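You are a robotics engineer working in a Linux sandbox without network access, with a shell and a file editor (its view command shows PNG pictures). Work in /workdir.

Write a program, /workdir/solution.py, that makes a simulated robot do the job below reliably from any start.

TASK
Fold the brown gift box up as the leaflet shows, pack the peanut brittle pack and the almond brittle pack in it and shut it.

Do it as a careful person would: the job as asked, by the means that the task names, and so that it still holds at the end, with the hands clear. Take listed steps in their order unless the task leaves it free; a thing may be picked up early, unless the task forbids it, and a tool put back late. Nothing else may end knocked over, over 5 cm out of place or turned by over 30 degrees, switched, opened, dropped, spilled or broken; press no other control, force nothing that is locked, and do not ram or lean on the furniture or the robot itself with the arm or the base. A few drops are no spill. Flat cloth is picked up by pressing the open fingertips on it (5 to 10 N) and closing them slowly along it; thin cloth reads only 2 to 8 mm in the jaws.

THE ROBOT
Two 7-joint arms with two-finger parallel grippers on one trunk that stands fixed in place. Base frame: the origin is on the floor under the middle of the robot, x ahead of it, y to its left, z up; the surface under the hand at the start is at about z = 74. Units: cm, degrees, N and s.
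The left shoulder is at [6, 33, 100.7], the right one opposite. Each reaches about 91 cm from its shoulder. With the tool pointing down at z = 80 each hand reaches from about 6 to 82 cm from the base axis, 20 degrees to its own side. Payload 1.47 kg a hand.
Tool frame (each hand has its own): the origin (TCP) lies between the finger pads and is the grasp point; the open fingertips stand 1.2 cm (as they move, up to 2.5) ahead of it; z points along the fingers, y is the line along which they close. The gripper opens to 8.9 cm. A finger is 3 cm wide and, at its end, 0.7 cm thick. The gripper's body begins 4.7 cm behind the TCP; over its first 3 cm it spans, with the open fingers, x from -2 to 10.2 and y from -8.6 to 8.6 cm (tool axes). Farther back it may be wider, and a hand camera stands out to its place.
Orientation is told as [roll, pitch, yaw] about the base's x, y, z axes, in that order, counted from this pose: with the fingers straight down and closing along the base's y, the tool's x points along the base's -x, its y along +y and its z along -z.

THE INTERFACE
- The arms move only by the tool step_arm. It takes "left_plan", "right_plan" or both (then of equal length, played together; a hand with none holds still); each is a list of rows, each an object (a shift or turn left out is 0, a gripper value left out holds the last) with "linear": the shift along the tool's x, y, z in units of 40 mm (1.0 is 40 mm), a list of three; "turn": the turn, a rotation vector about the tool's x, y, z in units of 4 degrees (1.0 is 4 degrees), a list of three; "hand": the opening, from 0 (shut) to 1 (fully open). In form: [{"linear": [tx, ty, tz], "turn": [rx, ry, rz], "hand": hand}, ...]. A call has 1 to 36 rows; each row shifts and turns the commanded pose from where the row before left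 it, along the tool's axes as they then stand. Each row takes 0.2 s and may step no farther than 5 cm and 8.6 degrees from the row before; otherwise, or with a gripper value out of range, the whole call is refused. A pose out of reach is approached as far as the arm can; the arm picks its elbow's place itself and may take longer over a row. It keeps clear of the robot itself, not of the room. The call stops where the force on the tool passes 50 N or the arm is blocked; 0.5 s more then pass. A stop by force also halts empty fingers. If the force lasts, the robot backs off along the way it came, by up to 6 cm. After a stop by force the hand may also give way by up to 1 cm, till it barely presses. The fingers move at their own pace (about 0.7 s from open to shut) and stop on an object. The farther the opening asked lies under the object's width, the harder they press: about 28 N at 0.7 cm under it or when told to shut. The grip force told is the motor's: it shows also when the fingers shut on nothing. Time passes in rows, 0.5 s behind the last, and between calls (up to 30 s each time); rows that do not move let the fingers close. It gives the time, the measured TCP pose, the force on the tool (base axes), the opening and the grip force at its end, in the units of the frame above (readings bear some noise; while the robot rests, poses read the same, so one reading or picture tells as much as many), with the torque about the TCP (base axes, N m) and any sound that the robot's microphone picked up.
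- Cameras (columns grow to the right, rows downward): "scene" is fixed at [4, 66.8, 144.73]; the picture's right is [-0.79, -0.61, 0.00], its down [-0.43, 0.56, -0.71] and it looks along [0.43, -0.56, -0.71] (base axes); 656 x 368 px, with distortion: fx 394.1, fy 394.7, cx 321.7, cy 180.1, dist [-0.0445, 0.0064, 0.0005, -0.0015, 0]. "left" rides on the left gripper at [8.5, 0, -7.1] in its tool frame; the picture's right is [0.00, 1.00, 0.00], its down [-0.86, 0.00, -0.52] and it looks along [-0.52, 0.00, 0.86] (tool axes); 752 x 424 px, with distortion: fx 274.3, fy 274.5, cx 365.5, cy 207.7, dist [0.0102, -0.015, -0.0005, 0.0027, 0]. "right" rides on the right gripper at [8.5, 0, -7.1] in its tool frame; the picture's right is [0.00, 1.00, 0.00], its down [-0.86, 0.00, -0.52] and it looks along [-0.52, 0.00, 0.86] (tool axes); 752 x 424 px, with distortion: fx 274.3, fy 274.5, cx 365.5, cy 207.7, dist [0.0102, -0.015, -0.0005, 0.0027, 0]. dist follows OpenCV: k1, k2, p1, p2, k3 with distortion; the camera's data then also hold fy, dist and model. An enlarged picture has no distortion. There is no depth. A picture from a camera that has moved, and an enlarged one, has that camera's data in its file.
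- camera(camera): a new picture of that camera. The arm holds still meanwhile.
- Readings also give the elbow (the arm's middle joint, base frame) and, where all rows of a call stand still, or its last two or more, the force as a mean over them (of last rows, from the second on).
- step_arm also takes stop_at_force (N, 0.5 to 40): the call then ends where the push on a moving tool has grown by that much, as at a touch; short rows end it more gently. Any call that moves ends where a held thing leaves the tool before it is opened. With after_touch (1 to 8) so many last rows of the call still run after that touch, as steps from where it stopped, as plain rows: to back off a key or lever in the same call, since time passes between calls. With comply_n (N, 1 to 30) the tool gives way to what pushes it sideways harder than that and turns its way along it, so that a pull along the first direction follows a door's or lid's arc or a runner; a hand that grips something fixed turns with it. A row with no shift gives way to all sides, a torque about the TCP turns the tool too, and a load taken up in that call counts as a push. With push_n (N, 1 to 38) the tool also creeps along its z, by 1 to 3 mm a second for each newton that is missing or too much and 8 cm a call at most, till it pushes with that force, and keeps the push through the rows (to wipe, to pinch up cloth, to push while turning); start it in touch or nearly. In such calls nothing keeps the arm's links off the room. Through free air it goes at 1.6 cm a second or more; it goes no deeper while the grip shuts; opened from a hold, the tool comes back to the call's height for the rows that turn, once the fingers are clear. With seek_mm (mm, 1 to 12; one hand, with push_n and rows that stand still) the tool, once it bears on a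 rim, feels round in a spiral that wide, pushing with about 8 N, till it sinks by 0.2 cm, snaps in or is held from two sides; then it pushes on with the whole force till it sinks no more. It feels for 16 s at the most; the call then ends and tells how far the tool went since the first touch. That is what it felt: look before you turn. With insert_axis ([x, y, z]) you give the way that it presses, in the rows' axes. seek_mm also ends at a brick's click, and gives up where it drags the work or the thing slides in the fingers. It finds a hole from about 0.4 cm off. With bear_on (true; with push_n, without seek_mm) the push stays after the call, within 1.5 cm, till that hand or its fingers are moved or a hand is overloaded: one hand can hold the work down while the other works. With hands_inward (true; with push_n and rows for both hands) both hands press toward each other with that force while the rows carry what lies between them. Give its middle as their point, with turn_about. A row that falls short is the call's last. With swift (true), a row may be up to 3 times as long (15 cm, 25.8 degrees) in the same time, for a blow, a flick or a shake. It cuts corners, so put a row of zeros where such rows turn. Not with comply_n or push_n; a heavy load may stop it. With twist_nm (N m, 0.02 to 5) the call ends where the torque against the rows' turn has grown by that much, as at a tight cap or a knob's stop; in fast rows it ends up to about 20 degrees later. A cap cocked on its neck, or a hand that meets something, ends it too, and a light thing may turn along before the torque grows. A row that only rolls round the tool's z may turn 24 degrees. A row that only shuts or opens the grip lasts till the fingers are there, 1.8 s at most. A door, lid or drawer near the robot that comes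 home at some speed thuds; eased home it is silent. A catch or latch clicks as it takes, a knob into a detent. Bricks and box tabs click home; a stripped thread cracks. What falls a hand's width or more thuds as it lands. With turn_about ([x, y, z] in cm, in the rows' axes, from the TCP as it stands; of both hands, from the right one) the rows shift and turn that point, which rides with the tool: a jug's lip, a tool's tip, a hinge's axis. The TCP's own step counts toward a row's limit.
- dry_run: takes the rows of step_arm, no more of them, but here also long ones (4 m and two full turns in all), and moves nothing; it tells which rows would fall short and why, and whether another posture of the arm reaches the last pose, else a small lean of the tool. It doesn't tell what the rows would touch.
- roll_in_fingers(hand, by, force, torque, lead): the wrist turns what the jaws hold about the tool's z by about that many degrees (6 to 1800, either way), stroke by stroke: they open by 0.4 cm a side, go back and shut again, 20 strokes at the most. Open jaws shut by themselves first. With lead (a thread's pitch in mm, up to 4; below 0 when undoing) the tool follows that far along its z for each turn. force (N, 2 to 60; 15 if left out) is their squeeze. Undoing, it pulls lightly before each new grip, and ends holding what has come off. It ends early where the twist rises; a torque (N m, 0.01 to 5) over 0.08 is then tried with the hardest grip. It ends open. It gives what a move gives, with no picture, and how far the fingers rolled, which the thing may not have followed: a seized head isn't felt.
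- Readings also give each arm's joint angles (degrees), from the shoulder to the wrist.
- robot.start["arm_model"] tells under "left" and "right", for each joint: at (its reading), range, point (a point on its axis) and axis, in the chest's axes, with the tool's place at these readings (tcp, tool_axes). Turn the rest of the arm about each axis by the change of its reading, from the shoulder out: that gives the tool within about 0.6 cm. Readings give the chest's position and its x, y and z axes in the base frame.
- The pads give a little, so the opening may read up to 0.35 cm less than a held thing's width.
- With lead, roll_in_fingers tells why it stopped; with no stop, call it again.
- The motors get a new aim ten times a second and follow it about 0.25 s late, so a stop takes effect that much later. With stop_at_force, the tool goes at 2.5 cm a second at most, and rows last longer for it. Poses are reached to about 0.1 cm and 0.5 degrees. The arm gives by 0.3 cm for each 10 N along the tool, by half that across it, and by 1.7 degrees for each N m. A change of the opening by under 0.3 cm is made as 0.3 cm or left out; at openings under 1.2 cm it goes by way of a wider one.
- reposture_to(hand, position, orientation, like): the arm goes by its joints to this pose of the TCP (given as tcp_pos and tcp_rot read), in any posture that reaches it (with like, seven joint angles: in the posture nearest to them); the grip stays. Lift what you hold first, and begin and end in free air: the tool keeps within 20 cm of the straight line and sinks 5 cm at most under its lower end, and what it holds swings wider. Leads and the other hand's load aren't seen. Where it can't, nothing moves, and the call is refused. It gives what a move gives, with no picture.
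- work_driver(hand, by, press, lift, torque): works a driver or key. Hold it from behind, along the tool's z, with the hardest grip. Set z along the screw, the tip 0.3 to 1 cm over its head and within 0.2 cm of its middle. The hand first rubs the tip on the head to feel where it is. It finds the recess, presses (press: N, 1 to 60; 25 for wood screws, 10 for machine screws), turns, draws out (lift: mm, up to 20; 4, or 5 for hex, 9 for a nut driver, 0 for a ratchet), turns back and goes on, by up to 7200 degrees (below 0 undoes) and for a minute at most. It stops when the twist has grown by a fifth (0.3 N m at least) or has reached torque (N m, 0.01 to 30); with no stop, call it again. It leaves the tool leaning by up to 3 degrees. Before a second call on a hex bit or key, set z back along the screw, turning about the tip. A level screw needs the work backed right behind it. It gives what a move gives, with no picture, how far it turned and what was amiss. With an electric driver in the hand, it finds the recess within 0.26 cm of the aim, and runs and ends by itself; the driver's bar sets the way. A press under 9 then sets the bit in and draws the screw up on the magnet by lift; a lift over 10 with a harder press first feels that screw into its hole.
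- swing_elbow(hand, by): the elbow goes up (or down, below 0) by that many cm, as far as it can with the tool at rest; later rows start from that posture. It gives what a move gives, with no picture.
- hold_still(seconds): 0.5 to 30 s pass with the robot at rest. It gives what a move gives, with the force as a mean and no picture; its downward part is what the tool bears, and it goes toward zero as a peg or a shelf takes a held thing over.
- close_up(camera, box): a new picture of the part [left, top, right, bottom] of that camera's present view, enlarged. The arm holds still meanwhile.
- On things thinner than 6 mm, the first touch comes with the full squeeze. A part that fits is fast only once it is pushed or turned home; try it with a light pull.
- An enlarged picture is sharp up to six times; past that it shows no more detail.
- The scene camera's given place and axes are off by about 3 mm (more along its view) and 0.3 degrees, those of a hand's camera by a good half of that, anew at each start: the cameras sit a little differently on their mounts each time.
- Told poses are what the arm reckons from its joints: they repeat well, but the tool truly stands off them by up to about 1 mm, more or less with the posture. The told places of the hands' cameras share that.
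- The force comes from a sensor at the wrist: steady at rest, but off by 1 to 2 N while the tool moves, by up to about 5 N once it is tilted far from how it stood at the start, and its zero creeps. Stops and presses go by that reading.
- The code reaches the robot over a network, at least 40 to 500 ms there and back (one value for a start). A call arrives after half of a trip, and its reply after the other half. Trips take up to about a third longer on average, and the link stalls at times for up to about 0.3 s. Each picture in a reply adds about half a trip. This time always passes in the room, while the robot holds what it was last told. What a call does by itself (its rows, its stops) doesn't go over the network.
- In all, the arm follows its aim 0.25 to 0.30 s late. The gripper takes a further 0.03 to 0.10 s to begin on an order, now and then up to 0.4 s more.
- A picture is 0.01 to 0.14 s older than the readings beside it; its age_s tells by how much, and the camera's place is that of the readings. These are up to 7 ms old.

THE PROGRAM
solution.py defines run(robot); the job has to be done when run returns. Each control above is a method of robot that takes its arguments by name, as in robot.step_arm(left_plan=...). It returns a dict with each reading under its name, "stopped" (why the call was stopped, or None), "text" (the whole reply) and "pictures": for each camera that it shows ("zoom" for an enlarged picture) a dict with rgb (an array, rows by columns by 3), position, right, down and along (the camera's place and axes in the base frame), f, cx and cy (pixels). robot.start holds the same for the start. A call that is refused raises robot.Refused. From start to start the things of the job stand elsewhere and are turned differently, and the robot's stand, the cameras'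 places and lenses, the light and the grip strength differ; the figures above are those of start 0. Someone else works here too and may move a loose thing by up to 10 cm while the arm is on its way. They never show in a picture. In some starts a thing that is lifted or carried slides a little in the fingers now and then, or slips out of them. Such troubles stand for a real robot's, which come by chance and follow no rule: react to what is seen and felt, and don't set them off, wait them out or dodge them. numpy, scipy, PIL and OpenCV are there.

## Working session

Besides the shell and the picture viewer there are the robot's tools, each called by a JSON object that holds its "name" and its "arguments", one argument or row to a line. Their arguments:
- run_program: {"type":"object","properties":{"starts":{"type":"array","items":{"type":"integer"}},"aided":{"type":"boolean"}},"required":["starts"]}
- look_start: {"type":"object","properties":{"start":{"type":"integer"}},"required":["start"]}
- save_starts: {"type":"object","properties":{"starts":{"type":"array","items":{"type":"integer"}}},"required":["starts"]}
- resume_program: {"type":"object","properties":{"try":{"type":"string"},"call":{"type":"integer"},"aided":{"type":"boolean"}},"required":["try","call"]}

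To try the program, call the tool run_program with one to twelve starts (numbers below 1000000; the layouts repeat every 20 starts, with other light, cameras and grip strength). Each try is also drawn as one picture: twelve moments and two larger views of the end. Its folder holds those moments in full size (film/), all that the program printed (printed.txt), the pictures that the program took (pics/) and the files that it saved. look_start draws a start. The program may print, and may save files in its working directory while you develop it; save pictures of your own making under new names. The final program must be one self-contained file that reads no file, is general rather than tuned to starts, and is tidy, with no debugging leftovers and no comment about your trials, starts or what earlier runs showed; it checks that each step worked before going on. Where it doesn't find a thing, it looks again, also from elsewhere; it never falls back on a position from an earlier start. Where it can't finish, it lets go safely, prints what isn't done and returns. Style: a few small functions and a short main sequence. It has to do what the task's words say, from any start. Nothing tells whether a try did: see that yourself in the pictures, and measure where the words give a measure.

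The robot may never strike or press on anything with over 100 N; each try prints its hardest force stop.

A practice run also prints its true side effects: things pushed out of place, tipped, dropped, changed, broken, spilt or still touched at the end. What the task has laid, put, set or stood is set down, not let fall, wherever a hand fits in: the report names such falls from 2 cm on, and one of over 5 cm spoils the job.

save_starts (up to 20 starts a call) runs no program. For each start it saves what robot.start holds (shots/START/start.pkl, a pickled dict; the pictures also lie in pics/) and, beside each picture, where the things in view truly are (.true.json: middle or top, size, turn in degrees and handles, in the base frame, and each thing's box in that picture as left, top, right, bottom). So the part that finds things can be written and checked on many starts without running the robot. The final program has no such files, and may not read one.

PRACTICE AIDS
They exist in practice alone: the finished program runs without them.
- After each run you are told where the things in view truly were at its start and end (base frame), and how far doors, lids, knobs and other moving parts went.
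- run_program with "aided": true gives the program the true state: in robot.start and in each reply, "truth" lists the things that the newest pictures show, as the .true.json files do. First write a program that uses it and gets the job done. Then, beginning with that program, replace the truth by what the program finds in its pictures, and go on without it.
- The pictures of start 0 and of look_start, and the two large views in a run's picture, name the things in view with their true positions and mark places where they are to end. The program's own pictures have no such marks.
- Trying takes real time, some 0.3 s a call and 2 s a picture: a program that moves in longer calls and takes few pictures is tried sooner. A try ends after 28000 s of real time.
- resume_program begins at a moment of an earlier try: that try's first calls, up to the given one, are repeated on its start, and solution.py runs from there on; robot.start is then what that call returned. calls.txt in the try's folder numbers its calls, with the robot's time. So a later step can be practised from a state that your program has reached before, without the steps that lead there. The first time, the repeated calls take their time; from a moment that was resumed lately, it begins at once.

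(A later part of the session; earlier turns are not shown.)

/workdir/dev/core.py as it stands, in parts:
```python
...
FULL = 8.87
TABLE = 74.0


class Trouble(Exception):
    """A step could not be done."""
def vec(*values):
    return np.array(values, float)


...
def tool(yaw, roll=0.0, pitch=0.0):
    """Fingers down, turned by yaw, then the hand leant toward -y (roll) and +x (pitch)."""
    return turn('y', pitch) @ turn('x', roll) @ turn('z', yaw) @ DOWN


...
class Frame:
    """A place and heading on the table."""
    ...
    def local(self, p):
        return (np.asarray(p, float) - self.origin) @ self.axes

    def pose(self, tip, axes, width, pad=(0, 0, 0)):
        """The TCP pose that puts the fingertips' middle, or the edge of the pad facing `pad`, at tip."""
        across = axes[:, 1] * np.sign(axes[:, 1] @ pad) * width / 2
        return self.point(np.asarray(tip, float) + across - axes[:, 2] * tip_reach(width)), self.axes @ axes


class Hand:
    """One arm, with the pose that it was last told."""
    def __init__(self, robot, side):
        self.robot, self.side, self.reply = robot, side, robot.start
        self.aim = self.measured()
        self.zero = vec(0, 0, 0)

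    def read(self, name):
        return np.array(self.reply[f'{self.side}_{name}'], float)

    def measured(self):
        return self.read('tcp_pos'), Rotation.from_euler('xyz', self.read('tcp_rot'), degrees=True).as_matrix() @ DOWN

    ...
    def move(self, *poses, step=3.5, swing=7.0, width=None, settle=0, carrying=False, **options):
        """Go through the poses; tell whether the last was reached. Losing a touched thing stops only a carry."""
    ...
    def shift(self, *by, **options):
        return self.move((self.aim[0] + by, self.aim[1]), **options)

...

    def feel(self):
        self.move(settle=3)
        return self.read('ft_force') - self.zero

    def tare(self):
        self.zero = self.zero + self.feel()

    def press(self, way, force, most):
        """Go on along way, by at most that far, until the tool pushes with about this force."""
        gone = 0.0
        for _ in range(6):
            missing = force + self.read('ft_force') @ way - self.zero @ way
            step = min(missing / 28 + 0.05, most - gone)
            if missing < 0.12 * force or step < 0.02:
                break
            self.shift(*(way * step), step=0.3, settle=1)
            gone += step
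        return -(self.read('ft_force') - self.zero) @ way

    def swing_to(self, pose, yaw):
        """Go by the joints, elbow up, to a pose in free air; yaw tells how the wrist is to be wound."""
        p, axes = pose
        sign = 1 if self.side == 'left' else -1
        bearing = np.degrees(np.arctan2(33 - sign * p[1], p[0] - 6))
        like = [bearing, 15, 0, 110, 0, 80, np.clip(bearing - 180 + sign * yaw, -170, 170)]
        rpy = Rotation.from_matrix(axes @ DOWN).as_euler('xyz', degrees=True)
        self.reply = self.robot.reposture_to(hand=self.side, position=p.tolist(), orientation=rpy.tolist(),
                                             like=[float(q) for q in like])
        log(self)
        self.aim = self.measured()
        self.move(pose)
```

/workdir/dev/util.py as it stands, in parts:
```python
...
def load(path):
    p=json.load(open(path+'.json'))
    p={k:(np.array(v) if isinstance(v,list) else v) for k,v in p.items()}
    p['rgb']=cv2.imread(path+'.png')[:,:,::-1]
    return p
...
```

```bash
cd /workdir; for d in runs/*; do echo $d; ls $d/pics | grep png | tr '\n' ' '; echo; done; ls -la pics dev/*.png dev/*.jpg
```

```text
runs/002_start0
000_left.png 000_right.png 000_scene.png 002_left.png 003_zoom.png 005_left.png 006_zoom.png 009_left.png 010_zoom.png 011_zoom.png 012_zoom.png 013_zoom.png 
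runs/003_start0
000_left.png 000_right.png 000_scene.png 002_left.png 003_zoom.png 004_zoom.png 005_zoom.png 006_zoom.png 007_zoom.png 008_zoom.png 011_left.png 012_zoom.png 013_zoom.png 014_zoom.png 015_zoom.png 016_zoom.png 017_zoom.png 018_zoom.png 019_zoom.png 020_zoom.png 
runs/004_start0
000_left.png 000_right.png 000_scene.png 
runs/005_start0
000_left.png 000_right.png 000_scene.png 012_zoom.png 013_left.png 027_left.png 043_left.png 051_scene.png 
runs/006_start0
019_scene.png 
runs/007_start0
014_left.png 020_left.png 027_left.png 032_scene.png 
runs/008_start0
014_left.png 015_zoom.png 024_left.png 032_left.png 037_scene.png 
runs/009_start0
000_left.png 000_right.png 000_scene.png 014_left.png 018_left.png 
runs/010_start3
000_left.png 000_right.png 000_scene.png 010_scene.png 
runs/011_start4
000_left.png 000_right.png 000_scene.png 
runs/012_start4
000_left.png 000_right.png 000_scene.png 007_left.png 027_left.png 044_left.png 047_zoom.png 
runs/013_start4
007_left.png 039_left.png 063_left.png 065_scene.png 066_zoom.png 
runs/014_start4
040_left.png 
runs/015_start4

-rw-r--r-- 1 agent agent  285122 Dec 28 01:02 dev/a.jpg
-rw-r--r-- 1 agent agent 2812607 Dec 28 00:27 dev/a.png
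-rw-r--r-- 1 agent agent  676905 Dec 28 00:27 dev/b.jpg
-rw-r--r-- 1 agent agent  536228 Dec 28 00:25 dev/m_left0.jpg
-rw-r--r-- 1 agent agent  540866 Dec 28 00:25 dev/m_left1.jpg
-rw-r--r-- 1 agent agent  545772 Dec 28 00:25 dev/m_right0.jpg
-rw-r--r-- 1 agent agent  534878 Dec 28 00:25 dev/m_right1.jpg
-rw-r--r-- 1 agent agent  645396 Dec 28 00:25 dev/m_scene0.jpg
-rw-r--r-- 1 agent agent  697391 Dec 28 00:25 dev/m_scene1.jpg
-rw-r--r-- 1 agent agent 2756187 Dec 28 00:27 dev/rect_raw.png

pics:
total 8
drwxr-xr-x 2 agent agent 4096 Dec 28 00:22 .
drwxr-xr-x 7 agent agent 4096 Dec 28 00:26 ..ls: cannot access 'runs/015_start4/pics': No such file or directory
```

```bash
cd /workdir; python3 -c "
from PIL import Image
import glob
fs=sorted(glob.glob('runs/003_start0/pics/0*_zoom.png'))
print(fs)
ims=[Image.open(f).convert('RGB') for f in fs[:6]]
print([i.size for i in ims])
W=752;H=424
m=Image.new('RGB',(W*2,H*3))
for k,i in enumerate(ims): m.paste(i.resize((W,H)),((k%2)*W,(k//2)*H))
m.save('dev/a.jpg',quality=90)
"
```

```text
['runs/003_start0/pics/003_zoom.png', 'runs/003_start0/pics/004_zoom.png', 'runs/003_start0/pics/005_zoom.png', 'runs/003_start0/pics/006_zoom.png', 'runs/003_start0/pics/007_zoom.png', 'runs/003_start0/pics/008_zoom.png', 'runs/003_start0/pics/012_zoom.png', 'runs/003_start0/pics/013_zoom.png', 'runs/003_start0/pics/014_zoom.png', 'runs/003_start0/pics/015_zoom.png', 'runs/003_start0/pics/016_zoom.png', 'runs/003_start0/pics/017_zoom.png', 'runs/003_start0/pics/018_zoom.png', 'runs/003_start0/pics/019_zoom.png', 'runs/003_start0/pics/020_zoom.png']
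[(752, 421), (752, 421), (752, 421), (752, 421), (752, 421), (752, 421)]
```

View /workdir/dev/a.jpg

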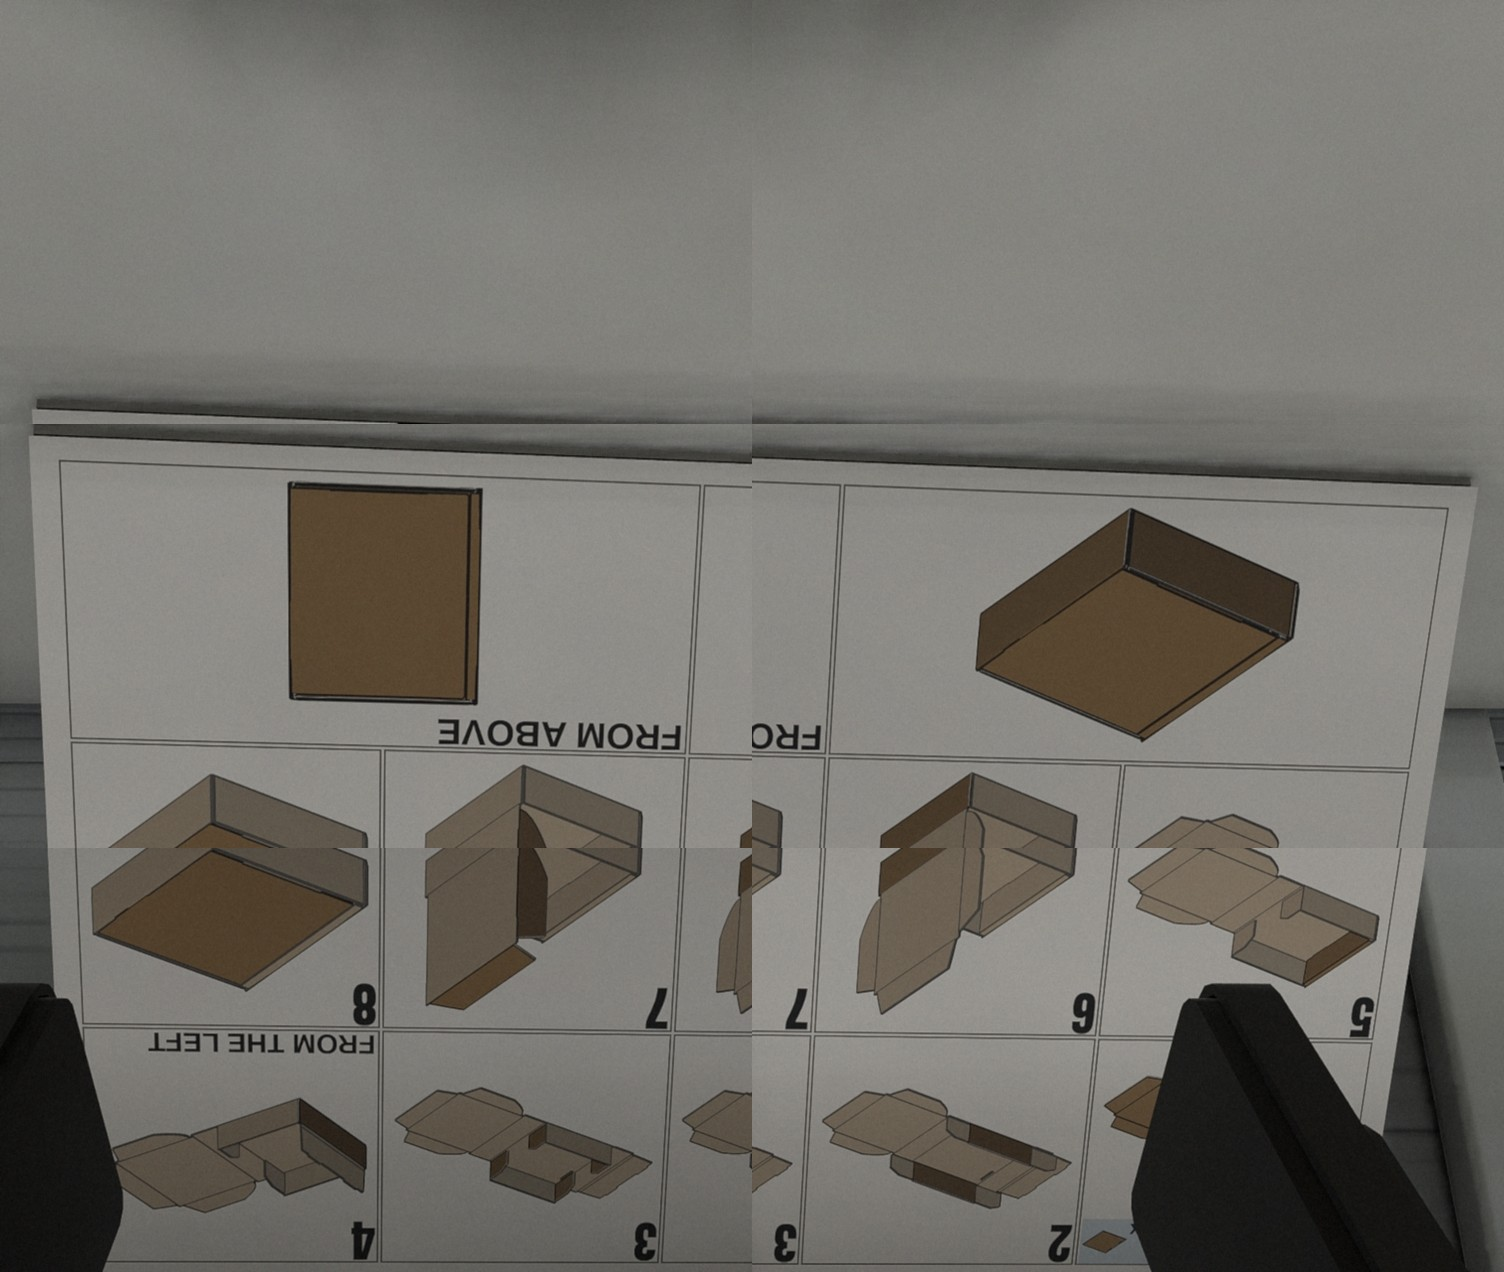

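View /workdir/runs/013_start4/film.png

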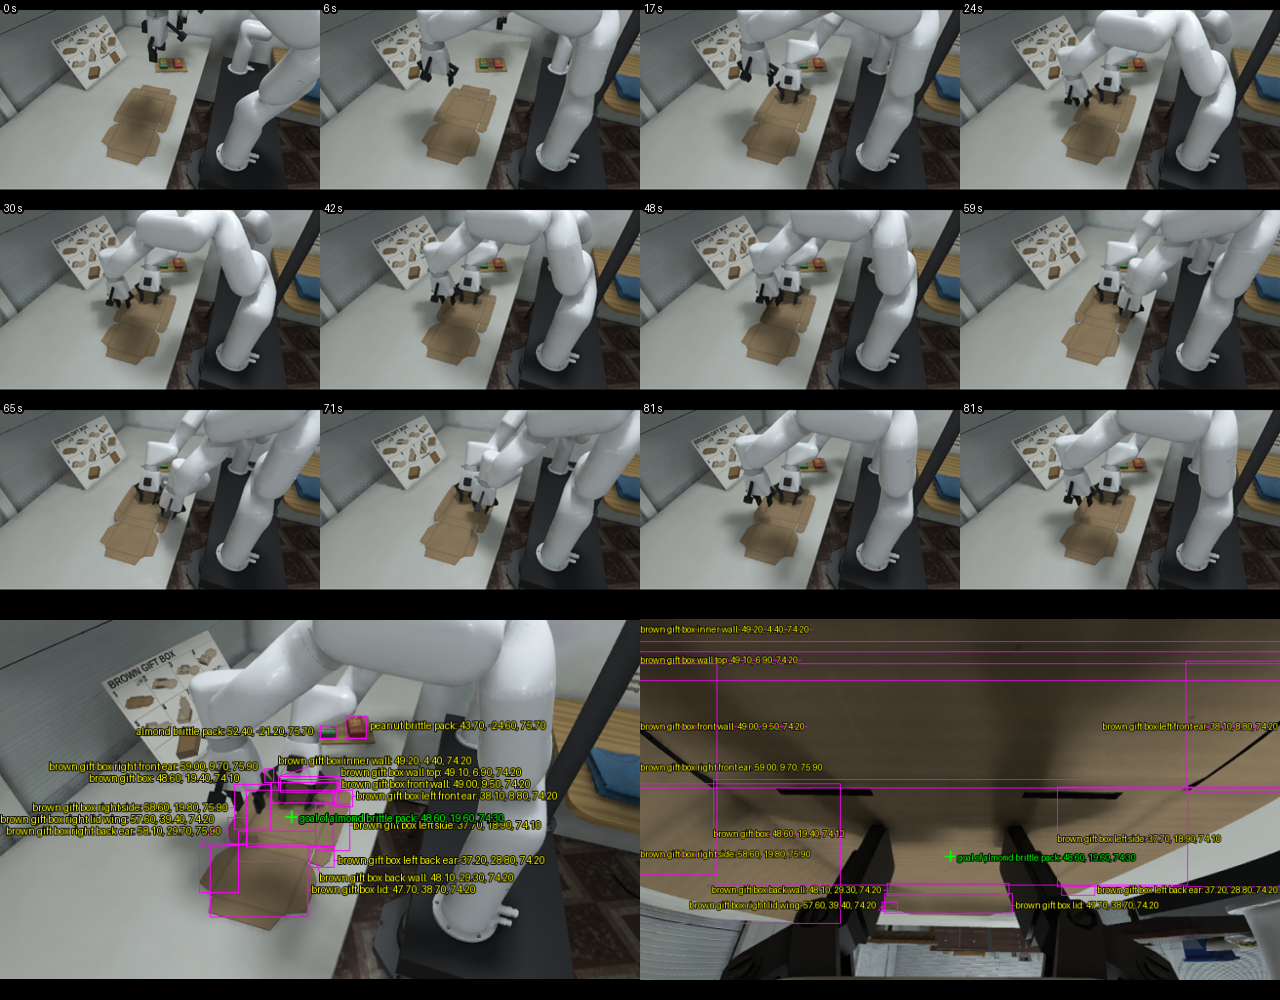

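```bash
cd /workdir; python3 - <<'E'
import pickle, json, numpy as np
s=pickle.load(open('shots/4/start.pkl','rb'))
print([k for k in s])
print(json.dumps(s['arm_model']['left'])[:1500])
for i in range(20):
    T={}
    for c in ('scene','left','right'):
        for t in json.load(open(f'shots/{i}/pics/000_{c}.true.json'))['things']: T[t['name']]=t
    b=T['brown gift box']; bd=T['brittle board']
    a=np.radians(bd['yaw']); ymax=bd['centre'][1]+abs(np.sin(a))*10+abs(np.cos(a))*8
    print(i,b['centre'][:2],b['yaw'],'| board',bd['centre'][:2],bd['yaw'],'ymax %.1f'%ymax)
E
cat > dev/dbg.py <<'E'

import pickle
np.set_printoptions(precision=2, suppress=True, linewidth=200)
LAST = {}
NCALL = [0]
DATA = []
def log(h):
    r = h.reply; LAST['r'] = r; NCALL[0] += 1
    if r.get('truth'): LAST['t'] = r['truth']
    extra = [l for l in r['text'].split('\n') if any(k in l for k in ('reach','sound','click','heard','left the','slid'))]
    if (r['stopped'] and 'stop_at' not in str(r['stopped'])) or extra: print('   !!', r['time_s'], h.side, r['stopped'], extra)
def rec(h):
    DATA.append(dict(side=h.side, aim=h.aim, meas=h.measured(), F=h.read('ft_force')-h.zero, T=h.read('wrist_torque'), q=h.read('joint angles')))
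def dump(robot):
    pickle.dump((DATA, robot.start.get('arm_model')), open('data.pkl','wb'))
def truth():
    t = LAST['r'].get('truth') or LAST.get('t') or []
    if isinstance(t, dict): t = t['things']
    return {x['name'].replace('brown gift box','').strip() or 'box': x for x in t}
def true_frame():
    T = truth(); c = np.array(T['box']['centre'][:2]); yaw = T['box']['yaw']
    if 'lid' in T and abs(T['lid']['now'])<40 and 'front wall' in T:
        d = np.array(T['lid']['pivot'][:2]) - T['front wall']['pivot'][:2]
        yaw = (yaw + ((np.degrees(np.arctan2(d[1], d[0]))-90-yaw+180)%360-180)*0.6)
    return Frame(c[0], c[1], yaw)
def show(h, tag=''):
    T = truth(); ab = lambda n: ''.join(w[0] for w in n.split()).upper(); b = T.get('box', {})
    print(f"{tag:10s} t={h.reply['time_s']}", h.side[0], 'err', h.measured()[0]-h.aim[0], 'F', h.read('ft_force')-h.zero, 'w', h.read('grip_width'), '| box', b.get('centre'), b.get('yaw'), b.get('tilt'),
          ' '.join(f"{ab(n)}={t['now']:.0f}" for n,t in sorted(T.items()) if 'now' in t and abs(t['now'])>0.5))
def snap(robot, cam='scene', at=None, size=25):
    if at is None: LAST['r'] = robot.camera(camera=cam); return
    if 'p' not in SCENE: SCENE['p'] = robot.start['pictures'].get('scene') or robot.camera(camera='scene')['pictures']['scene']
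    p = SCENE['p']
    d = np.array(at)-p['position']; z = d@p['along']; c = p['cx']+p['f']*(d@p['right'])/z; r = p['cy']+p['f']*(d@p['down'])/z; s = size*p['f']/z
    robot.close_up(camera='scene', box=[int(max(0,c-s)),int(max(0,r-s*.56)),int(min(655,c+s)),int(min(367,r+s*.56))])
SCENE = {}
E
cat > dev/e1.py <<'E'
def probe(h, at, axes):
    F = Frame(0,0,0)
    low = abs(axes[2, 0]) * 1.5
    h.move(F.pose((*at, 6), axes, 0), width=0)
    h.move(F.pose((*at, low+0.8), axes, 0)); h.tare(); rec(h)
    h.move(F.pose((*at, low-0.3), axes, 0), step=0.4, settle=3); rec(h)
    h.shift(0,0,-0.4, settle=3); rec(h); show(h,'down')
    for d in ((.3,0,0),(-.6,0,0),(.3,.3,0),(0,-.6,0),(0,.3,.2)):
        h.shift(*d, settle=3); rec(h); show(h,str(d))
    h.move(F.pose((*at, 6), axes, 0))
def run(robot):
    L, R = Hand(robot,'left'), Hand(robot,'right'); LAST['r']=robot.start
    F = Frame(0,0,0)
    L.swing_to(F.pose((45,25,22), tool(270), 0), 270)
    probe(L,(64,21),tool(270,0,8))
    probe(L,(32,21),tool(270,0,-8))
    probe(L,(46,54),tool(270,-20,0))
    L.move(F.pose((40,50,22), tool(270), 0))
    R.swing_to(F.pose((45,-5,22), tool(90,25), 0), -270)
    probe(R,(48,-3),tool(90,8))
    probe(R,(64,10),tool(90,25))
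    probe(R,(32,14),tool(90,25))
    dump(robot)
E
cat dev/core.py dev/dbg.py dev/e1.py > solution.py
```

```text
['stopped', 'text', 'time_s', 'left_tcp_pos', 'left_tcp_rot', 'left_ft_force', 'left_wrist_torque', 'left_grip_width', 'left_grip_force', 'left_joint angles', 'left_elbow', 'right_tcp_pos', 'right_tcp_rot', 'right_ft_force', 'right_wrist_torque', 'right_grip_width', 'right_grip_force', 'right_joint angles', 'right_elbow', 'chest position', 'chest axes', 'pictures', 'arm_model']
{"at": [39.52, -15.84, -14.57, 119.68, -4.05, 75.72, -153.41], "range": [[-175.0, 175.0], [-116.0, 118.0], [-175.0, 175.0], [-3.0, 181.0], [-175.0, 175.0], [-95.0, 178.0], [-175.0, 175.0]], "point": [[6.0, 33.0, 0.0], [6.0, 33.0, 0.0], [-0.17, 38.09, 28.19], [4.44, 36.0, 29.57], [36.1, 20.84, 28.61], [36.1, 20.84, 28.61], [42.9, 17.45, 18.91]], "axis": [[0.0, 0.0, -1.0], [0.6364, 0.7714, 0.0], [0.2106, -0.1737, -0.962], [0.4292, 0.9006, -0.0687], [-0.8674, 0.4322, 0.2467], [0.4459, 0.8951, -0.0002], [0.0002, 0.0001, 1.0]], "slides": [false, false, false, false, false, false, false], "tcp": [42.9, 17.45, 3.93], "tool_axes": [[-1.0, -0.0019, 0.0002], [-0.0019, 1.0, -0.0001], [-0.0002, -0.0001, -1.0]]}
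0 [40.0, 13.7] 7.0 | board [49.3, -26.8] 146.0 ymax -14.6
1 [39.9, 10.0] -9.0 | board [41.3, -21.5] 180.0 ymax -13.5Traceback (most recent call last):
  File "<stdin>", line 9, in <module>
KeyError: 'brittle board'
```

{"name": "run_program", "arguments": {
  "starts": [4],
  "aided": true
}}

```text
start 4: the program ran to its end; ended at 108 s after 71 calls; force stops 0; side effects: none; picture: runs/016_start4/film.png
truly, at the start (base frame, cm): brown gift box middle [48.0, 19.1, 74.1], turned 3.0 degrees; peanut brittle pack middle [43.7, -24.6, 75.7], turned 22.0 degrees; brown gift box inside top [48.0, 19.2, 74.3], turned 3.0 degrees; almond brittle pack middle [52.4, -21.2, 75.7], turned 22.0 degrees; brittle board middle [48.1, -22.9, 74.4], turned 22.0 degrees; brown gift box left side middle [37.1, 18.5, 74.1], turned to 0.0 degrees (shut 90.0, open 0.0); brown gift box front wall middle [48.5, 9.2, 74.1], turned to -0.0 degrees (shut 90.0, open 0.0); brown gift box left front ear middle [37.6, 8.4, 74.1], turned to -0.0 degrees (shut 90.0, open 0.0); brown gift box wall top middle [48.6, 6.6, 74.1], turned to -0.0 degrees (shut 90.0, open 0.0); brown gift box back wall middle [47.5, 29.0, 74.1], turned to -0.0 degrees (shut 90.0, open 0.0); brown gift box left back ear middle [36.6, 28.4, 74.1], turned to 0.0 degrees (shut 90.0, open 0.0); brown gift box inner wall middle [48.8, 4.0, 74.1], turned to 0.0 degrees (shut 90.0, open 0.0); brown gift box right side middle [58.9, 19.6, 74.1], turned to 0.0 degrees (shut 90.0, open 0.0); brown gift box right front ear middle [59.4, 9.5, 74.1], turned to -0.0 degrees (shut 90.0, open 0.0); brown gift box right back ear middle [58.4, 29.5, 74.1], turned to 0.0 degrees (shut 90.0, open 0.0); brown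 gift box lid middle [47.0, 38.4, 74.1], turned to 0.0 degrees (shut 90.0, open 0.0)
truly, at the end (base frame, cm): brown gift box middle [48.0, 19.1, 74.1], turned 3.0 degrees; peanut brittle pack middle [43.7, -24.6, 75.7], turned 22.0 degrees; brown gift box inside top [48.0, 19.2, 74.3], turned 3.0 degrees; almond brittle pack middle [52.4, -21.2, 75.7], turned 22.0 degrees; brown gift box left front ear middle [37.6, 8.4, 74.1], turned to -0.0 degrees (shut 90.0, open 0.0); brown gift box left side middle [37.1, 18.5, 74.1], turned to 0.0 degrees (shut 90.0, open 0.0); brown gift box left back ear middle [36.6, 28.4, 74.1], turned to 0.0 degrees (shut 90.0, open 0.0); brown gift box front wall middle [48.5, 9.2, 74.1], turned to -0.0 degrees (shut 90.0, open 0.0); brown gift box wall top middle [48.6, 6.6, 74.1], turned to -0.0 degrees (shut 90.0, open 0.0); brown gift box inner wall middle [48.8, 4.0, 74.1], turned to 0.0 degrees (shut 90.0, open 0.0); brown gift box back wall middle [47.5, 29.0, 74.1], turned to -0.0 degrees (shut 90.0, open 0.0); brown gift box lid flap middle [46.6, 47.3, 74.1], turned to 0.0 degrees (shut 90.0, open 0.0); brown gift box left lid wing middle [37.1, 38.2, 74.1], turned to 0.0 degrees (shut 90.0, open 0.0); brown gift box lid middle [47.0, 38.4, 74.1], turned to 0.0 degrees (shut 90.0, open 0.0); brown gift box right front ear middle [59.4, 9.5, 74.1], turned to -0.0 degrees (shut 90.0, open 0.0); brown gift box right side middle [58.9, 19.6, 74.1], turned to 0.0 degrees (shut 90.0, open 0.0)
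truly, parts that move: brown gift box left side turns from 90 (shut) to 0 (open) degrees: 0 at the start, 0 to 0 on the way, 0 at the end; brown gift box front wall turns from 90 (shut) to 0 (open) degrees: -0 at the start, -0 to -0 on the way, -0 at the end; brown gift box left front ear turns from 90 (shut) to 0 (open) degrees: -0 at the start, -0 to -0 on the way, -0 at the end; brown gift box wall top turns from 90 (shut) to 0 (open) degrees: -0 at the start, -0 to -0 on the way, -0 at the end; brown gift box back wall turns from 90 (shut) to 0 (open) degrees: -0 at the start, -0 to -0 on the way, -0 at the end; brown gift box left back ear turns from 90 (shut) to 0 (open) degrees: 0 at the start, 0 to 0 on the way, 0 at the end; brown gift box inner wall turns from 90 (shut) to 0 (open) degrees: 0 at the start, 0 to 0 on the way, 0 at the end; brown gift box right side turns from 90 (shut) to 0 (open) degrees: 0 at the start, 0 to 0 on the way, 0 at the end
 [ 0.15 -0.05  0.55] F [-6.8  3.9 20.4] w 0.0 | box [48.0, 19.1, 74.1] 3.0 0 
down       t=45.9 l err [-0.05  0.1   0.69] F [-3.7 -2.9 12.1] w 0.0 | box [48.0, 19.1, 74.1] 3.0 0 
(0.3, 0, 0) t=47.2 l err [-0.21  0.17  0.68] F [-7.1 -3.  13.5] w 0.0 | box [48.0, 19.1, 74.1] 3.0 0 
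(-0.6, 0, 0) t=48.6 l err [0.35 0.16 0.68] F [ 3.1 -1.5  8.8] w 0.0 | box [48.0, 19.1, 74.1] 3.0 0 
(0.3, 0.3, 0) t=50.0 l err [ 0.08 -0.1   0.68] F [-2.4 -6.6 12.6] w 0.0 | box [48.0, 19.1, 74.1] 3.0 0 
(0, -0.6, 0) t=51.4 l err [0.08 0.47 0.68] F [-1.3  2.1  9.4] w 0.0 | box [48.0, 19.1, 74.1] 3.0 0 
(0, 0.3, 0.2) t=52.8 l err [0.08 0.19 0.48] F [ 0.  -0.9  6.6] w 0.0 | box [48.0, 19.1, 74.1] 3.0 0 
down       t=68.8 r err [0.   0.03 0.67] F [-5.8 -3.7 14.6] w 0.0 | box [48.0, 19.1, 74.1] 3.0 0 
(0.3, 0, 0) t=70.2 r err [-0.13  0.08  0.68] F [-8.3 -3.2 16. ] w 0.0 | box [48.0, 19.1, 74.1] 3.0 0 
(-0.6, 0, 0) t=71.6 r err [0.43 0.07 0.69] F [ 0.3 -0.7 11.1] w 0.0 | box [48.0, 19.1, 74.1] 3.0 0 
(0.3, 0.3, 0) t=73.0 r err [ 0.16 -0.22  0.68] F [-3.8 -5.2 14.3] w 0.0 | box [48.0, 19.1, 74.1] 3.0 0 
(0, -0.6, 0) t=74.3 r err [0.15 0.35 0.7 ] F [-2.1  2.2 11.3] w 0.0 | box [48.0, 19.1, 74.1] 3.0 0 
(0, 0.3, 0.2) t=75.7 r err [0.15 0.06 0.49] F [-0.9 -1.   8.4] w 0.0 | box [48.0, 19.1, 74.1] 3.0 0 
down       t=83.8 r err [ 0.11 -0.04  0.71] F [-3.3 -2.7  9.4] w 0.0 | box [48.0, 19.1, 74.1] 3.0 0 
(0.3, 0, 0) t=85.2 r err [0.02 0.05 0.7 ] F [-4.9 -2.7 10.1] w 0.0 | box [48.0, 19.1, 74.1] 3.0 0 
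(-0.6, 0, 0) t=86.6 r err [ 0.48 -0.01  0.7 ] F [3.5 0.6 6. ] w 0.0 | box [48.0, 19.1, 74.1] 3.0 0 
(0.3, 0.3, 0) t=88.0 r err [ 0.25 -0.2   0.69] F [-3.3 -4.3  9.5] w 0.0 | box [48.0, 19.1, 74.1] 3.0 0 
(0, -0.6, 0) t=89.3 r err [0.24 0.37 0.7 ] F [1.2 3.2 6.6] w 0.0 | box [48.0, 19.1, 74.1] 3.0 0 
(0, 0.3, 0.2) t=90.7 r err [0.23 0.07 0.5 ] F [0.2 0.8 5.3] w 0.0 | box [48.0, 19.1, 74.1] 3.0 0 
down       t=99.8 r err [0.1  0.06 0.67] F [-3.9 -5.4 14. ] w 0.0 | box [48.0, 19.1, 74.1] 3.0 0 
(0.3, 0, 0) t=101.2 r err [-0.18  0.07  0.67] F [-6.5 -5.8 14.9] w 0.0 | box [48.0, 19.1, 74.1] 3.0 0 
(-0.6, 0, 0) t=102.5 r err [0.4  0.07 0.67] F [-0.1 -3.9 12.4] w 0.0 | box [48.0, 19.1, 74.1] 3.0 0 
(0.3, 0.3, 0) t=103.9 r err [ 0.18 -0.05  0.7 ] F [-3.1 -7.2 14.4] w 0.0 | box [48.0, 19.1, 74.1] 3.0 0 
(0, -0.6, 0) t=105.3 r err [0.17 0.51 0.71] F [-0.2  3.2  9.6] w 0.0 | box [48.0, 19.1, 74.1] 3.0 0 
(0, 0.3, 0.2) t=106.7 r err [0.18 0.23 0.51] F [-0.1  0.1  7.5] w 0.0 | box [48.0, 19.1, 74.1] 3.0 0
```

```bash
cd /workdir; cat > dev/fitc.py <<'E'
import pickle, numpy as np
from scipy.spatial.transform import Rotation
from scipy.optimize import nnls
np.set_printoptions(precision=3, suppress=True, linewidth=200)
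D, M = pickle.load(open('runs/016_start4/data.pkl','rb'))
def jac(model, q):
    R, t = np.eye(3), np.zeros(3); A=[];P=[]
    for axis, point, by in zip(model['axis'], model['point'], np.radians(q-model['at'])):
        A.append(R@axis); P.append(R@point+t)
        s = Rotation.from_rotvec(A[-1]*by).as_matrix()
        R, t = s@R, s@(t-P[-1])+P[-1]
    tcp = R@model['tcp']+t
    return np.vstack([np.cross(A, tcp-np.array(P)).T, np.array(A).T]), tcp
X=[];Y=[]
for k in range(0,len(D),8):
    b=D[k]
    for d in D[k+1:k+8]:
        J,tcp=jac(M[d['side']],d['q'])
        w=np.r_[d['F'],(d['T']-b['T'])*100]
        tau=J.T@w
        y=np.r_[d['meas'][0]-d['aim'][0], Rotation.from_matrix(d['meas'][1]@d['aim'][1].T).as_rotvec()*20]
        x=J*tau; x[3:]*=20
        X.append(x);Y.append(y)
X=np.array(X);Y=np.array(Y)
c,res=nnls(X.reshape(-1,7),Y.ravel()); print(c*1e6,res, 1/c/100)
r=Y-X@c; print(r.std(0)); print(np.c_[Y[:,:3],r[:,:3]])
E
python3 dev/fitc.py; python3 - <<'E'
import json, numpy as np
for i in range(20):
    T={}
    for c in ('scene','left','right'):
        for t in json.load(open(f'/workdir/shots/{i}/pics/000_{c}.true.json'))['things']: T[t['name']]=t
    b=T.get('brown gift box'); bd=T.get('brittle board')
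    if not bd: print(i,b['centre'][:2],b['yaw']); continue
    a=np.radians(bd['yaw']); ymax=bd['centre'][1]+abs(np.sin(a))*10+abs(np.cos(a))*8
    print(i,b['centre'][:2],b['yaw'],'| board',bd['centre'][:2],bd['yaw'],'ymax %.1f'%ymax)
E
```

```text
[  0.     20.98   24.733   0.     19.837  48.746 459.638] 2.257503199077463 [    inf 476.646 404.317     inf 504.099 205.144  21.756]
[0.095 0.158 0.171 0.142 0.061 0.084]
[[ 0.079  0.15   0.336  0.049  0.164  0.124]
 [ 0.109  0.15   0.726  0.014  0.178  0.136]
 [ 0.049  0.11   0.716 -0.016  0.181  0.114]
 [ 0.519  0.11   0.726  0.108  0.112  0.103]
 [ 0.239 -0.18   0.726  0.089  0.171  0.145]
 [ 0.249  0.4    0.726  0.077  0.16   0.152]
 [ 0.249  0.11   0.526  0.122  0.166  0.13 ]
 [ 0.111  0.     0.336 -0.007 -0.005  0.212]
 [ 0.121  0.     0.726 -0.159 -0.041  0.416]
 [-0.149  0.     0.726 -0.273 -0.076  0.519]
 [ 0.401 -0.01   0.726  0.027 -0.015  0.371]
 [ 0.131 -0.3    0.726 -0.156 -0.172  0.399]
 [ 0.141  0.27   0.726 -0.143  0.123  0.424]
 [ 0.151 -0.05   0.546 -0.052 -0.015  0.323]
 [-0.05   0.103  0.287 -0.08   0.11   0.206]
 [-0.05   0.103  0.687 -0.151  0.169  0.34 ]
 [-0.21   0.173  0.677 -0.22   0.186  0.335]
 [ 0.35   0.163  0.677  0.087  0.216  0.31 ]
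 [ 0.08  -0.097  0.677 -0.117  0.292  0.324]
 [ 0.08   0.473  0.677 -0.002  0.169  0.326]
 [ 0.08   0.193  0.477 -0.034  0.193  0.242]
 [ 0.     0.021  0.278 -0.077 -0.04   0.025]
 [ 0.     0.031  0.668 -0.156 -0.118  0.093]
 [-0.13   0.081  0.678 -0.159 -0.173  0.094]
 [ 0.43   0.071  0.688  0.057 -0.071  0.045]
 [ 0.16  -0.219  0.678 -0.154 -0.224  0.076]
 [ 0.15   0.351  0.698 -0.012 -0.028  0.067]
 [ 0.15   0.061  0.488 -0.074 -0.042  0.047]
 [ 0.11  -0.026  0.318  0.009 -0.11  -0.07 ]
 [ 0.11  -0.036  0.708 -0.084 -0.223 -0.117]
 [ 0.02   0.054  0.698 -0.088 -0.214 -0.15 ]
 [ 0.48  -0.006  0.698  0.053 -0.088 -0.124]
 [ 0.25  -0.196  0.688 -0.006 -0.272 -0.104]
 [ 0.24   0.374  0.698  0.042  0.006 -0.183]
 [ 0.23   0.074  0.498  0.053 -0.117 -0.125]
 [ 0.1    0.064  0.278  0.073 -0.056  0.024]
 [ 0.1    0.064  0.668  0.018 -0.201  0.084]
 [-0.18   0.074  0.668 -0.042 -0.271  0.103]
 [ 0.4    0.074  0.668  0.027 -0.097  0.041]
 [ 0.18  -0.046  0.698 -0.03  -0.247  0.11 ]
 [ 0.17   0.514  0.708  0.073  0.186  0.07 ]
 [ 0.18   0.234  0.508  0.036  0.053  0.071]]
0 [40.0, 13.7] 7.0 | board [49.3, -26.8] 146.0 ymax -14.6
1 [39.9, 10.0] -9.0 | board [41.3, -21.5] 180.0 ymax -13.5
2 [47.8, 15.3] -89.0
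3 [39.5, 5.2] -113.0 | board [43.3, -31.0] -55.0 ymax -18.2
4 [48.0, 19.1] 3.0 | board [48.1, -22.9] 22.0 ymax -11.7
5 [41.3, 13.8] 9.0 | board [46.8, -21.2] 135.0 ymax -8.5
6 [46.4, 14.7] -54.0 | board [45.6, -22.2] -139.0 ymax -9.6
7 [47.9, 19.4] -59.0
8 [49.3, 11.6] -121.0 | board [42.0, -16.8] 79.0 ymax -5.5
9 [47.5, 14.1] -82.0 | board [45.6, -17.7] -135.0 ymax -5.0
10 [46.4, 16.8] -144.0 | board [46.7, -30.8] -92.0 ymax -20.5
11 [45.4, 7.2] 50.0 | board [45.5, -26.4] 138.0 ymax -13.8
12 [51.1, 19.7] -54.0 | board [47.3, -18.3] -115.0 ymax -5.9
13 [36.4, 10.3] -61.0 | board [40.7, -18.9] 89.0 ymax -8.8
14 [54.9, 0.3] -46.0 | board [48.3, -28.8] 141.0 ymax -16.3
15 [45.5, 18.9] -56.0 | board [51.9, -14.1] -156.0 ymax -2.7
16 [55.2, 2.7] 24.0 | board [47.6, -27.6] -123.0 ymax -14.9
17 [50.4, 13.6] 10.0 | board [43.2, -22.3] -105.0 ymax -10.6
18 [55.3, 14.3] -9.0 | board [47.4, -20.8] -177.0 ymax -12.3
19 [41.8, 10.1] -113.0 | board [47.6, -21.9] 41.0 ymax -9.3/workdir/dev/fitc.py:25: RuntimeWarning: divide by zero encountered in divide
  c,res=nnls(X.reshape(-1,7),Y.ravel()); print(c*1e6,res, 1/c/100)
```

```bash
cd /workdir; cat >> dev/fitc.py <<'E'
print('----')
for k in range(0,len(D),8):
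    d=D[k+2]; J,tcp=jac(M[d['side']],d['q']); print(tcp+[0,0,100.7]-d['meas'][0], d['F'], d['T']-D[k]['T'], Rotation.from_matrix(d['meas'][1]@d['aim'][1].T).as_rotvec(degrees=True), d['q'])
X=[];Y=[]
for k in range(0,len(D),8):
    b=D[k]; xs=[];ys=[]
    for d in D[k:k+8]:
        J,tcp=jac(M[d['side']],d['q'])
        w=np.r_[d['F'],(d['T']-b['T'])*100]
        tau=J.T@w; z=d['meas'][1][:,2]; F=d['F']
        y=d['meas'][0]-d['aim'][0]
        x=np.c_[(J*tau)[:3], z*(z@F), F-z*(z@F)]
        xs.append(x);ys.append(y)
    xs=np.array(xs);ys=np.array(ys)
    X+=list(xs-xs.mean(0));Y+=list(ys-ys.mean(0))
    Fs=np.array([d['F'] for d in D[k:k+8]]); C=np.linalg.lstsq(Fs-Fs.mean(0),ys-ys.mean(0),rcond=None)[0].T; print(C*10)
X=np.array(X);Y=np.array(Y)
c,res=nnls(X.reshape(-1,9),Y.ravel()); print(c[:7]*1e6,c[7:],res)
r=Y-X@c; print(r.std(0))
E
python3 dev/fitc.py 2>/dev/null | sed -n '/----/,$p'
```

```text
----
[ 0.032  0.018 -0.037] [-5.9  1.4 10.9] [-0.08  0.14 -0.07] [0.2 0.  0. ] [ 10.6  44.5   0.5  85.4   1.2  58.  100.3]
[ 0.06   0.012 -0.014] [-9.8 10.7 31.5] [ 0.1   0.28 -0.09] [0.1 0.1 0.2] [ 12.9  -9.5  13.1 172.1  -8.2  10.2 124.2]
[ 0.027 -0.035 -0.051] [-3.7 -2.9 12.1] [-0.06  0.12  0.01] [ 0.2   -0.093  0.434] [ -1.7  29.4 -35.7 118.7  40.3  56.9  26.3]
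[ 0.045 -0.007 -0.023] [-5.8 -3.7 14.6] [-0.27  0.17 -0.04] [-0.5   -0.099 -0.113] [ 36.2  24.7  -2.3 122.2  14.5  29.6 111.9]
[ 0.005  0.003 -0.084] [-3.3 -2.7  9.4] [-0.14  0.12  0.  ] [-0.    -0.181 -0.385] [ 27.7  55.    5.   72.8  26.2  42.1 102.5]
[ 0.018 -0.019 -0.027] [-3.9 -5.4 14. ] [-0.21  0.1  -0.04] [-0.1   -0.091 -0.142] [ 42.6  24.6  19.4 130.3  43.6   6.6 106.4]
[[ 0.625  0.095  0.377]
 [ 0.011  0.873 -0.129]
 [ 0.366 -0.076  0.774]]
[[ 0.626 -0.148  0.264]
 [-0.094  0.398 -0.16 ]
 [ 0.19  -0.084  0.297]]
[[0.659 0.001 0.229]
 [0.    0.74  0.217]
 [0.205 0.159 0.514]]
[[ 0.833 -0.062  0.334]
 [-0.211  0.835  0.117]
 [ 0.301  0.207  0.608]]
[[ 0.852 -0.351  0.328]
 [-0.385  1.045  0.198]
 [ 0.408  0.133  0.952]]
[[ 1.011 -0.23   0.187]
 [-0.096  0.697  0.267]
 [ 0.207  0.287  0.666]]
[ 6.46  10.313 16.767 12.941  0.296 17.216  0.   ] [0.019 0.016] 0.42954496272219717
[0.029 0.045 0.031]
```

```bash
cd /workdir; python3 - <<'E'
import re
s=open('dev/core.py').read()
a=s.index("    def press(self, way"); b=s.index("    def swing_to")
s=s[:a]+'''    def give(self):
        """How far the tool yields for each newton, as a matrix: a little in each joint and a little all round."""
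        model, spin, offset, lines = self.model, np.eye(3), np.zeros(3), []
        for axis, point, by in zip(model['axis'], model['point'], self.read('joint angles') - model['at']):
            axis, point = spin @ axis, spin @ point + offset
            lines.append((axis, point))
            step = Rotation.from_rotvec(axis * by, degrees=True).as_matrix()
            spin, offset = step @ spin, step @ (offset - point) + point
        levers = np.array([np.cross(axis, spin @ model['tcp'] + offset - point) for axis, point in lines])
        return 12e-6 * levers.T @ levers + 0.018 * np.eye(3)

    def push(self):
        """The force that the tool puts on what it touches."""
        return self.zero - self.read('ft_force')

    def touch(self, way, most, force=2.0, step=0.12):
        """Creep along way, by at most that far, until the tool meets something."""
        for _ in np.arange(0, most, step):
            if self.push() @ way > force:
                return True
            self.shift(*(way * step), settle=2)
        return self.push() @ way > force

    def bear(self, force, rounds=3):
        """Make the tool, which is in touch, push with this force without sliding."""
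        for _ in range(rounds):
            if np.linalg.norm(force - self.push()) > 0.8 + 0.05 * np.linalg.norm(force):
                self.shift(*(self.give() @ (force - self.push())), step=0.4, settle=2)
        return np.linalg.norm(force - self.push()) < 2.5 + 0.15 * np.linalg.norm(force)

'''+s[b:]
s=s.replace("        self.zero = vec(0, 0, 0)\n","        self.zero = vec(0, 0, 0)\n        self.model = arm_model(robot)[side]\n")
s=s.replace('''    def feel(self):
        self.move(settle=3)
        return self.read('ft_force') - self.zero

    def tare(self):
        self.zero = self.zero + self.feel()
''','''    def tare(self):
        self.move(settle=3)
        self.zero = self.read('ft_force')

    def wait(self, seconds):
        self.reply = self.robot.hold_still(seconds=seconds)
        log(self)
''')
s=s.replace("TABLE = 74.0\n","TABLE = 74.0\nU, V, UP = np.eye(3)\n")
open('dev/core.py','w').write(s)
import pickle, json
st=pickle.load(open('shots/4/start.pkl','rb'))
open('dev/dbg.py','a').write("def arm_model(robot): return robot.start.get('arm_model') or "+repr(st['arm_model'])+"\n")
E
cat >> dev/fitc.py <<'E'
for cc in ([12e-6]*7+[.018,.018],[11e-6]*7+[.018,.018],[12e-6]*7+[.016,.016],[6e-6,12e-6,12e-6,12e-6,12e-6,12e-6,12e-6,.017,.017]):
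    print((Y-X@cc).std(0))
E
python3 dev/fitc.py 2>/dev/null | tail -4
cat > dev/fold.py <<'E'

CARD = 0.3
JAW = 4.4


def pin(hand, box, at, axes, force=30):
    """Press the spread fingertips on the box floor."""
    low = CARD + abs(axes[2, 0]) * 1.5
    hand.move(box.pose((*at, 8), axes, 6), width=6)
    hand.move(box.pose((*at, low + 0.6), axes, 6))
    hand.tare()
    hand.move(box.pose((*at, low), axes, 6), step=0.4, settle=1)
    if not (hand.touch(-UP, 0.8) and hand.bear(-force * UP)):
        raise Trouble('the box could not be held down')


def unpin(hand):
    hand.bear(0 * UP, rounds=2)
    hand.move((hand.aim[0] - 9 * hand.aim[1][:, 2], hand.aim[1]))


def arc(hinge, start, toward, radii, angles):
    """Points round a crease."""
    return [hinge + r * (start * np.cos(a) + toward * np.sin(a)) for r, a in np.broadcast(radii, np.radians(angles))]


def leaning(axes, toward, degrees):
    return Rotation.from_rotvec(np.cross(UP, toward) * degrees, degrees=True).as_matrix() @ axes


def prise(hand, box, hinge, out, length, yaw, force, rise):
    """Raise a flat flap a little by the friction of a finger pad on its edge; tell where the edge was."""
    axes, way = leaning(tool(yaw), out, 8), box.axes @ -out
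    at = lambda tip: box.pose(tip, axes, JAW, -out)
    edge = hinge + out * length
    hand.move(at(edge + 0.6 * out + 7 * UP), width=JAW)
    hand.move(at(edge + 0.6 * out + 0.6 * UP))
    hand.tare()
    hand.move(at(edge + 0.6 * out + 0.1 * UP), step=0.4, settle=1)
    hand.touch(-UP, 0.8, force=1.2, step=0.08); show(hand,'table')
    hand.shift(*(way * 0.45), step=0.3, settle=1); show(hand,'slid')
    hand.touch(way, 1.2, force=3.5); show(hand,'edge')
    start = hand.measured()[0]
    hand.bear(way * force - 0.7 * UP); show(hand,'bear')
    print('   edge off', box.local(start) - box.local(at(edge)[0]), box.local(hand.measured()[0]) - box.local(at(edge)[0]))
    hand.move(*[(hand.aim[0] + box.axes @ (p - edge), hand.aim[1])
                for p in arc(hinge, out, UP, length, np.linspace(0, rise, 6)[1:])], step=1); show(hand,'flick')
    hand.shift(*(-way * 2), step=1); show(hand,'off')
    return at


def fold_side(hand, box, sign):
    hinge, out = vec(sign * 8.6, 2.5, 0), sign * U
    at = prise(hand, box, hinge, out, 4.45, 270, 10, 28)
    hand.move(at(hinge + 5.2 * out + 0.2 * UP))
    path = arc(hinge + 0.15 * UP, out, UP, [4.4, 4.0, 3.85, 3.7, 3.5, 3.3, 3.1, 3.1], [0, 4, 10, 18, 29, 45, 60, 82])
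    hand.move(*map(at, path), step=0.7); show(hand,'under')
    path = arc(hinge + 0.2 * UP, out, UP, 3.1, [95, 110, 120, 130])
    hand.move(*map(at, path)); show(hand,'over')
    hand.wait(5); show(hand,'held')
    hand.move(*map(at, arc(hinge + 0.2 * UP, out, UP, [3.3, 3.3, 3.5, 4.2], [110, 90, 70, 50])), at(hinge + 2.7 * out + 8 * UP)); show(hand,'back')
E
cat > dev/e1.py <<'E'
def run(robot):
    L, R = Hand(robot,'left'), Hand(robot,'right'); LAST['r']=robot.start
    box = true_frame()
    L.swing_to(box.pose((0,12,22), tool(270), JAW), 270)
    R.swing_to(box.pose((0,-10,18), tool(90,25), 6), -270)
    pin(R, box, (0,-3), tool(90,25)); show(R,'pin')
    L.move(box.pose((10,6,12), tool(270), JAW))
    fold_side(L, box, 1)
    L.move(box.pose((10,8,10), tool(270), JAW), box.pose((-10,8,10), tool(270), JAW))
    fold_side(L, box, -1)
    snap(robot,'scene',box.point((0,0,2)),25)
E
cat dev/core.py dev/dbg.py dev/fold.py dev/e1.py > solution.py
```

```text
[0.032 0.048 0.029]
[0.034 0.047 0.028]
[0.035 0.048 0.027]
[0.036 0.049 0.027]
```

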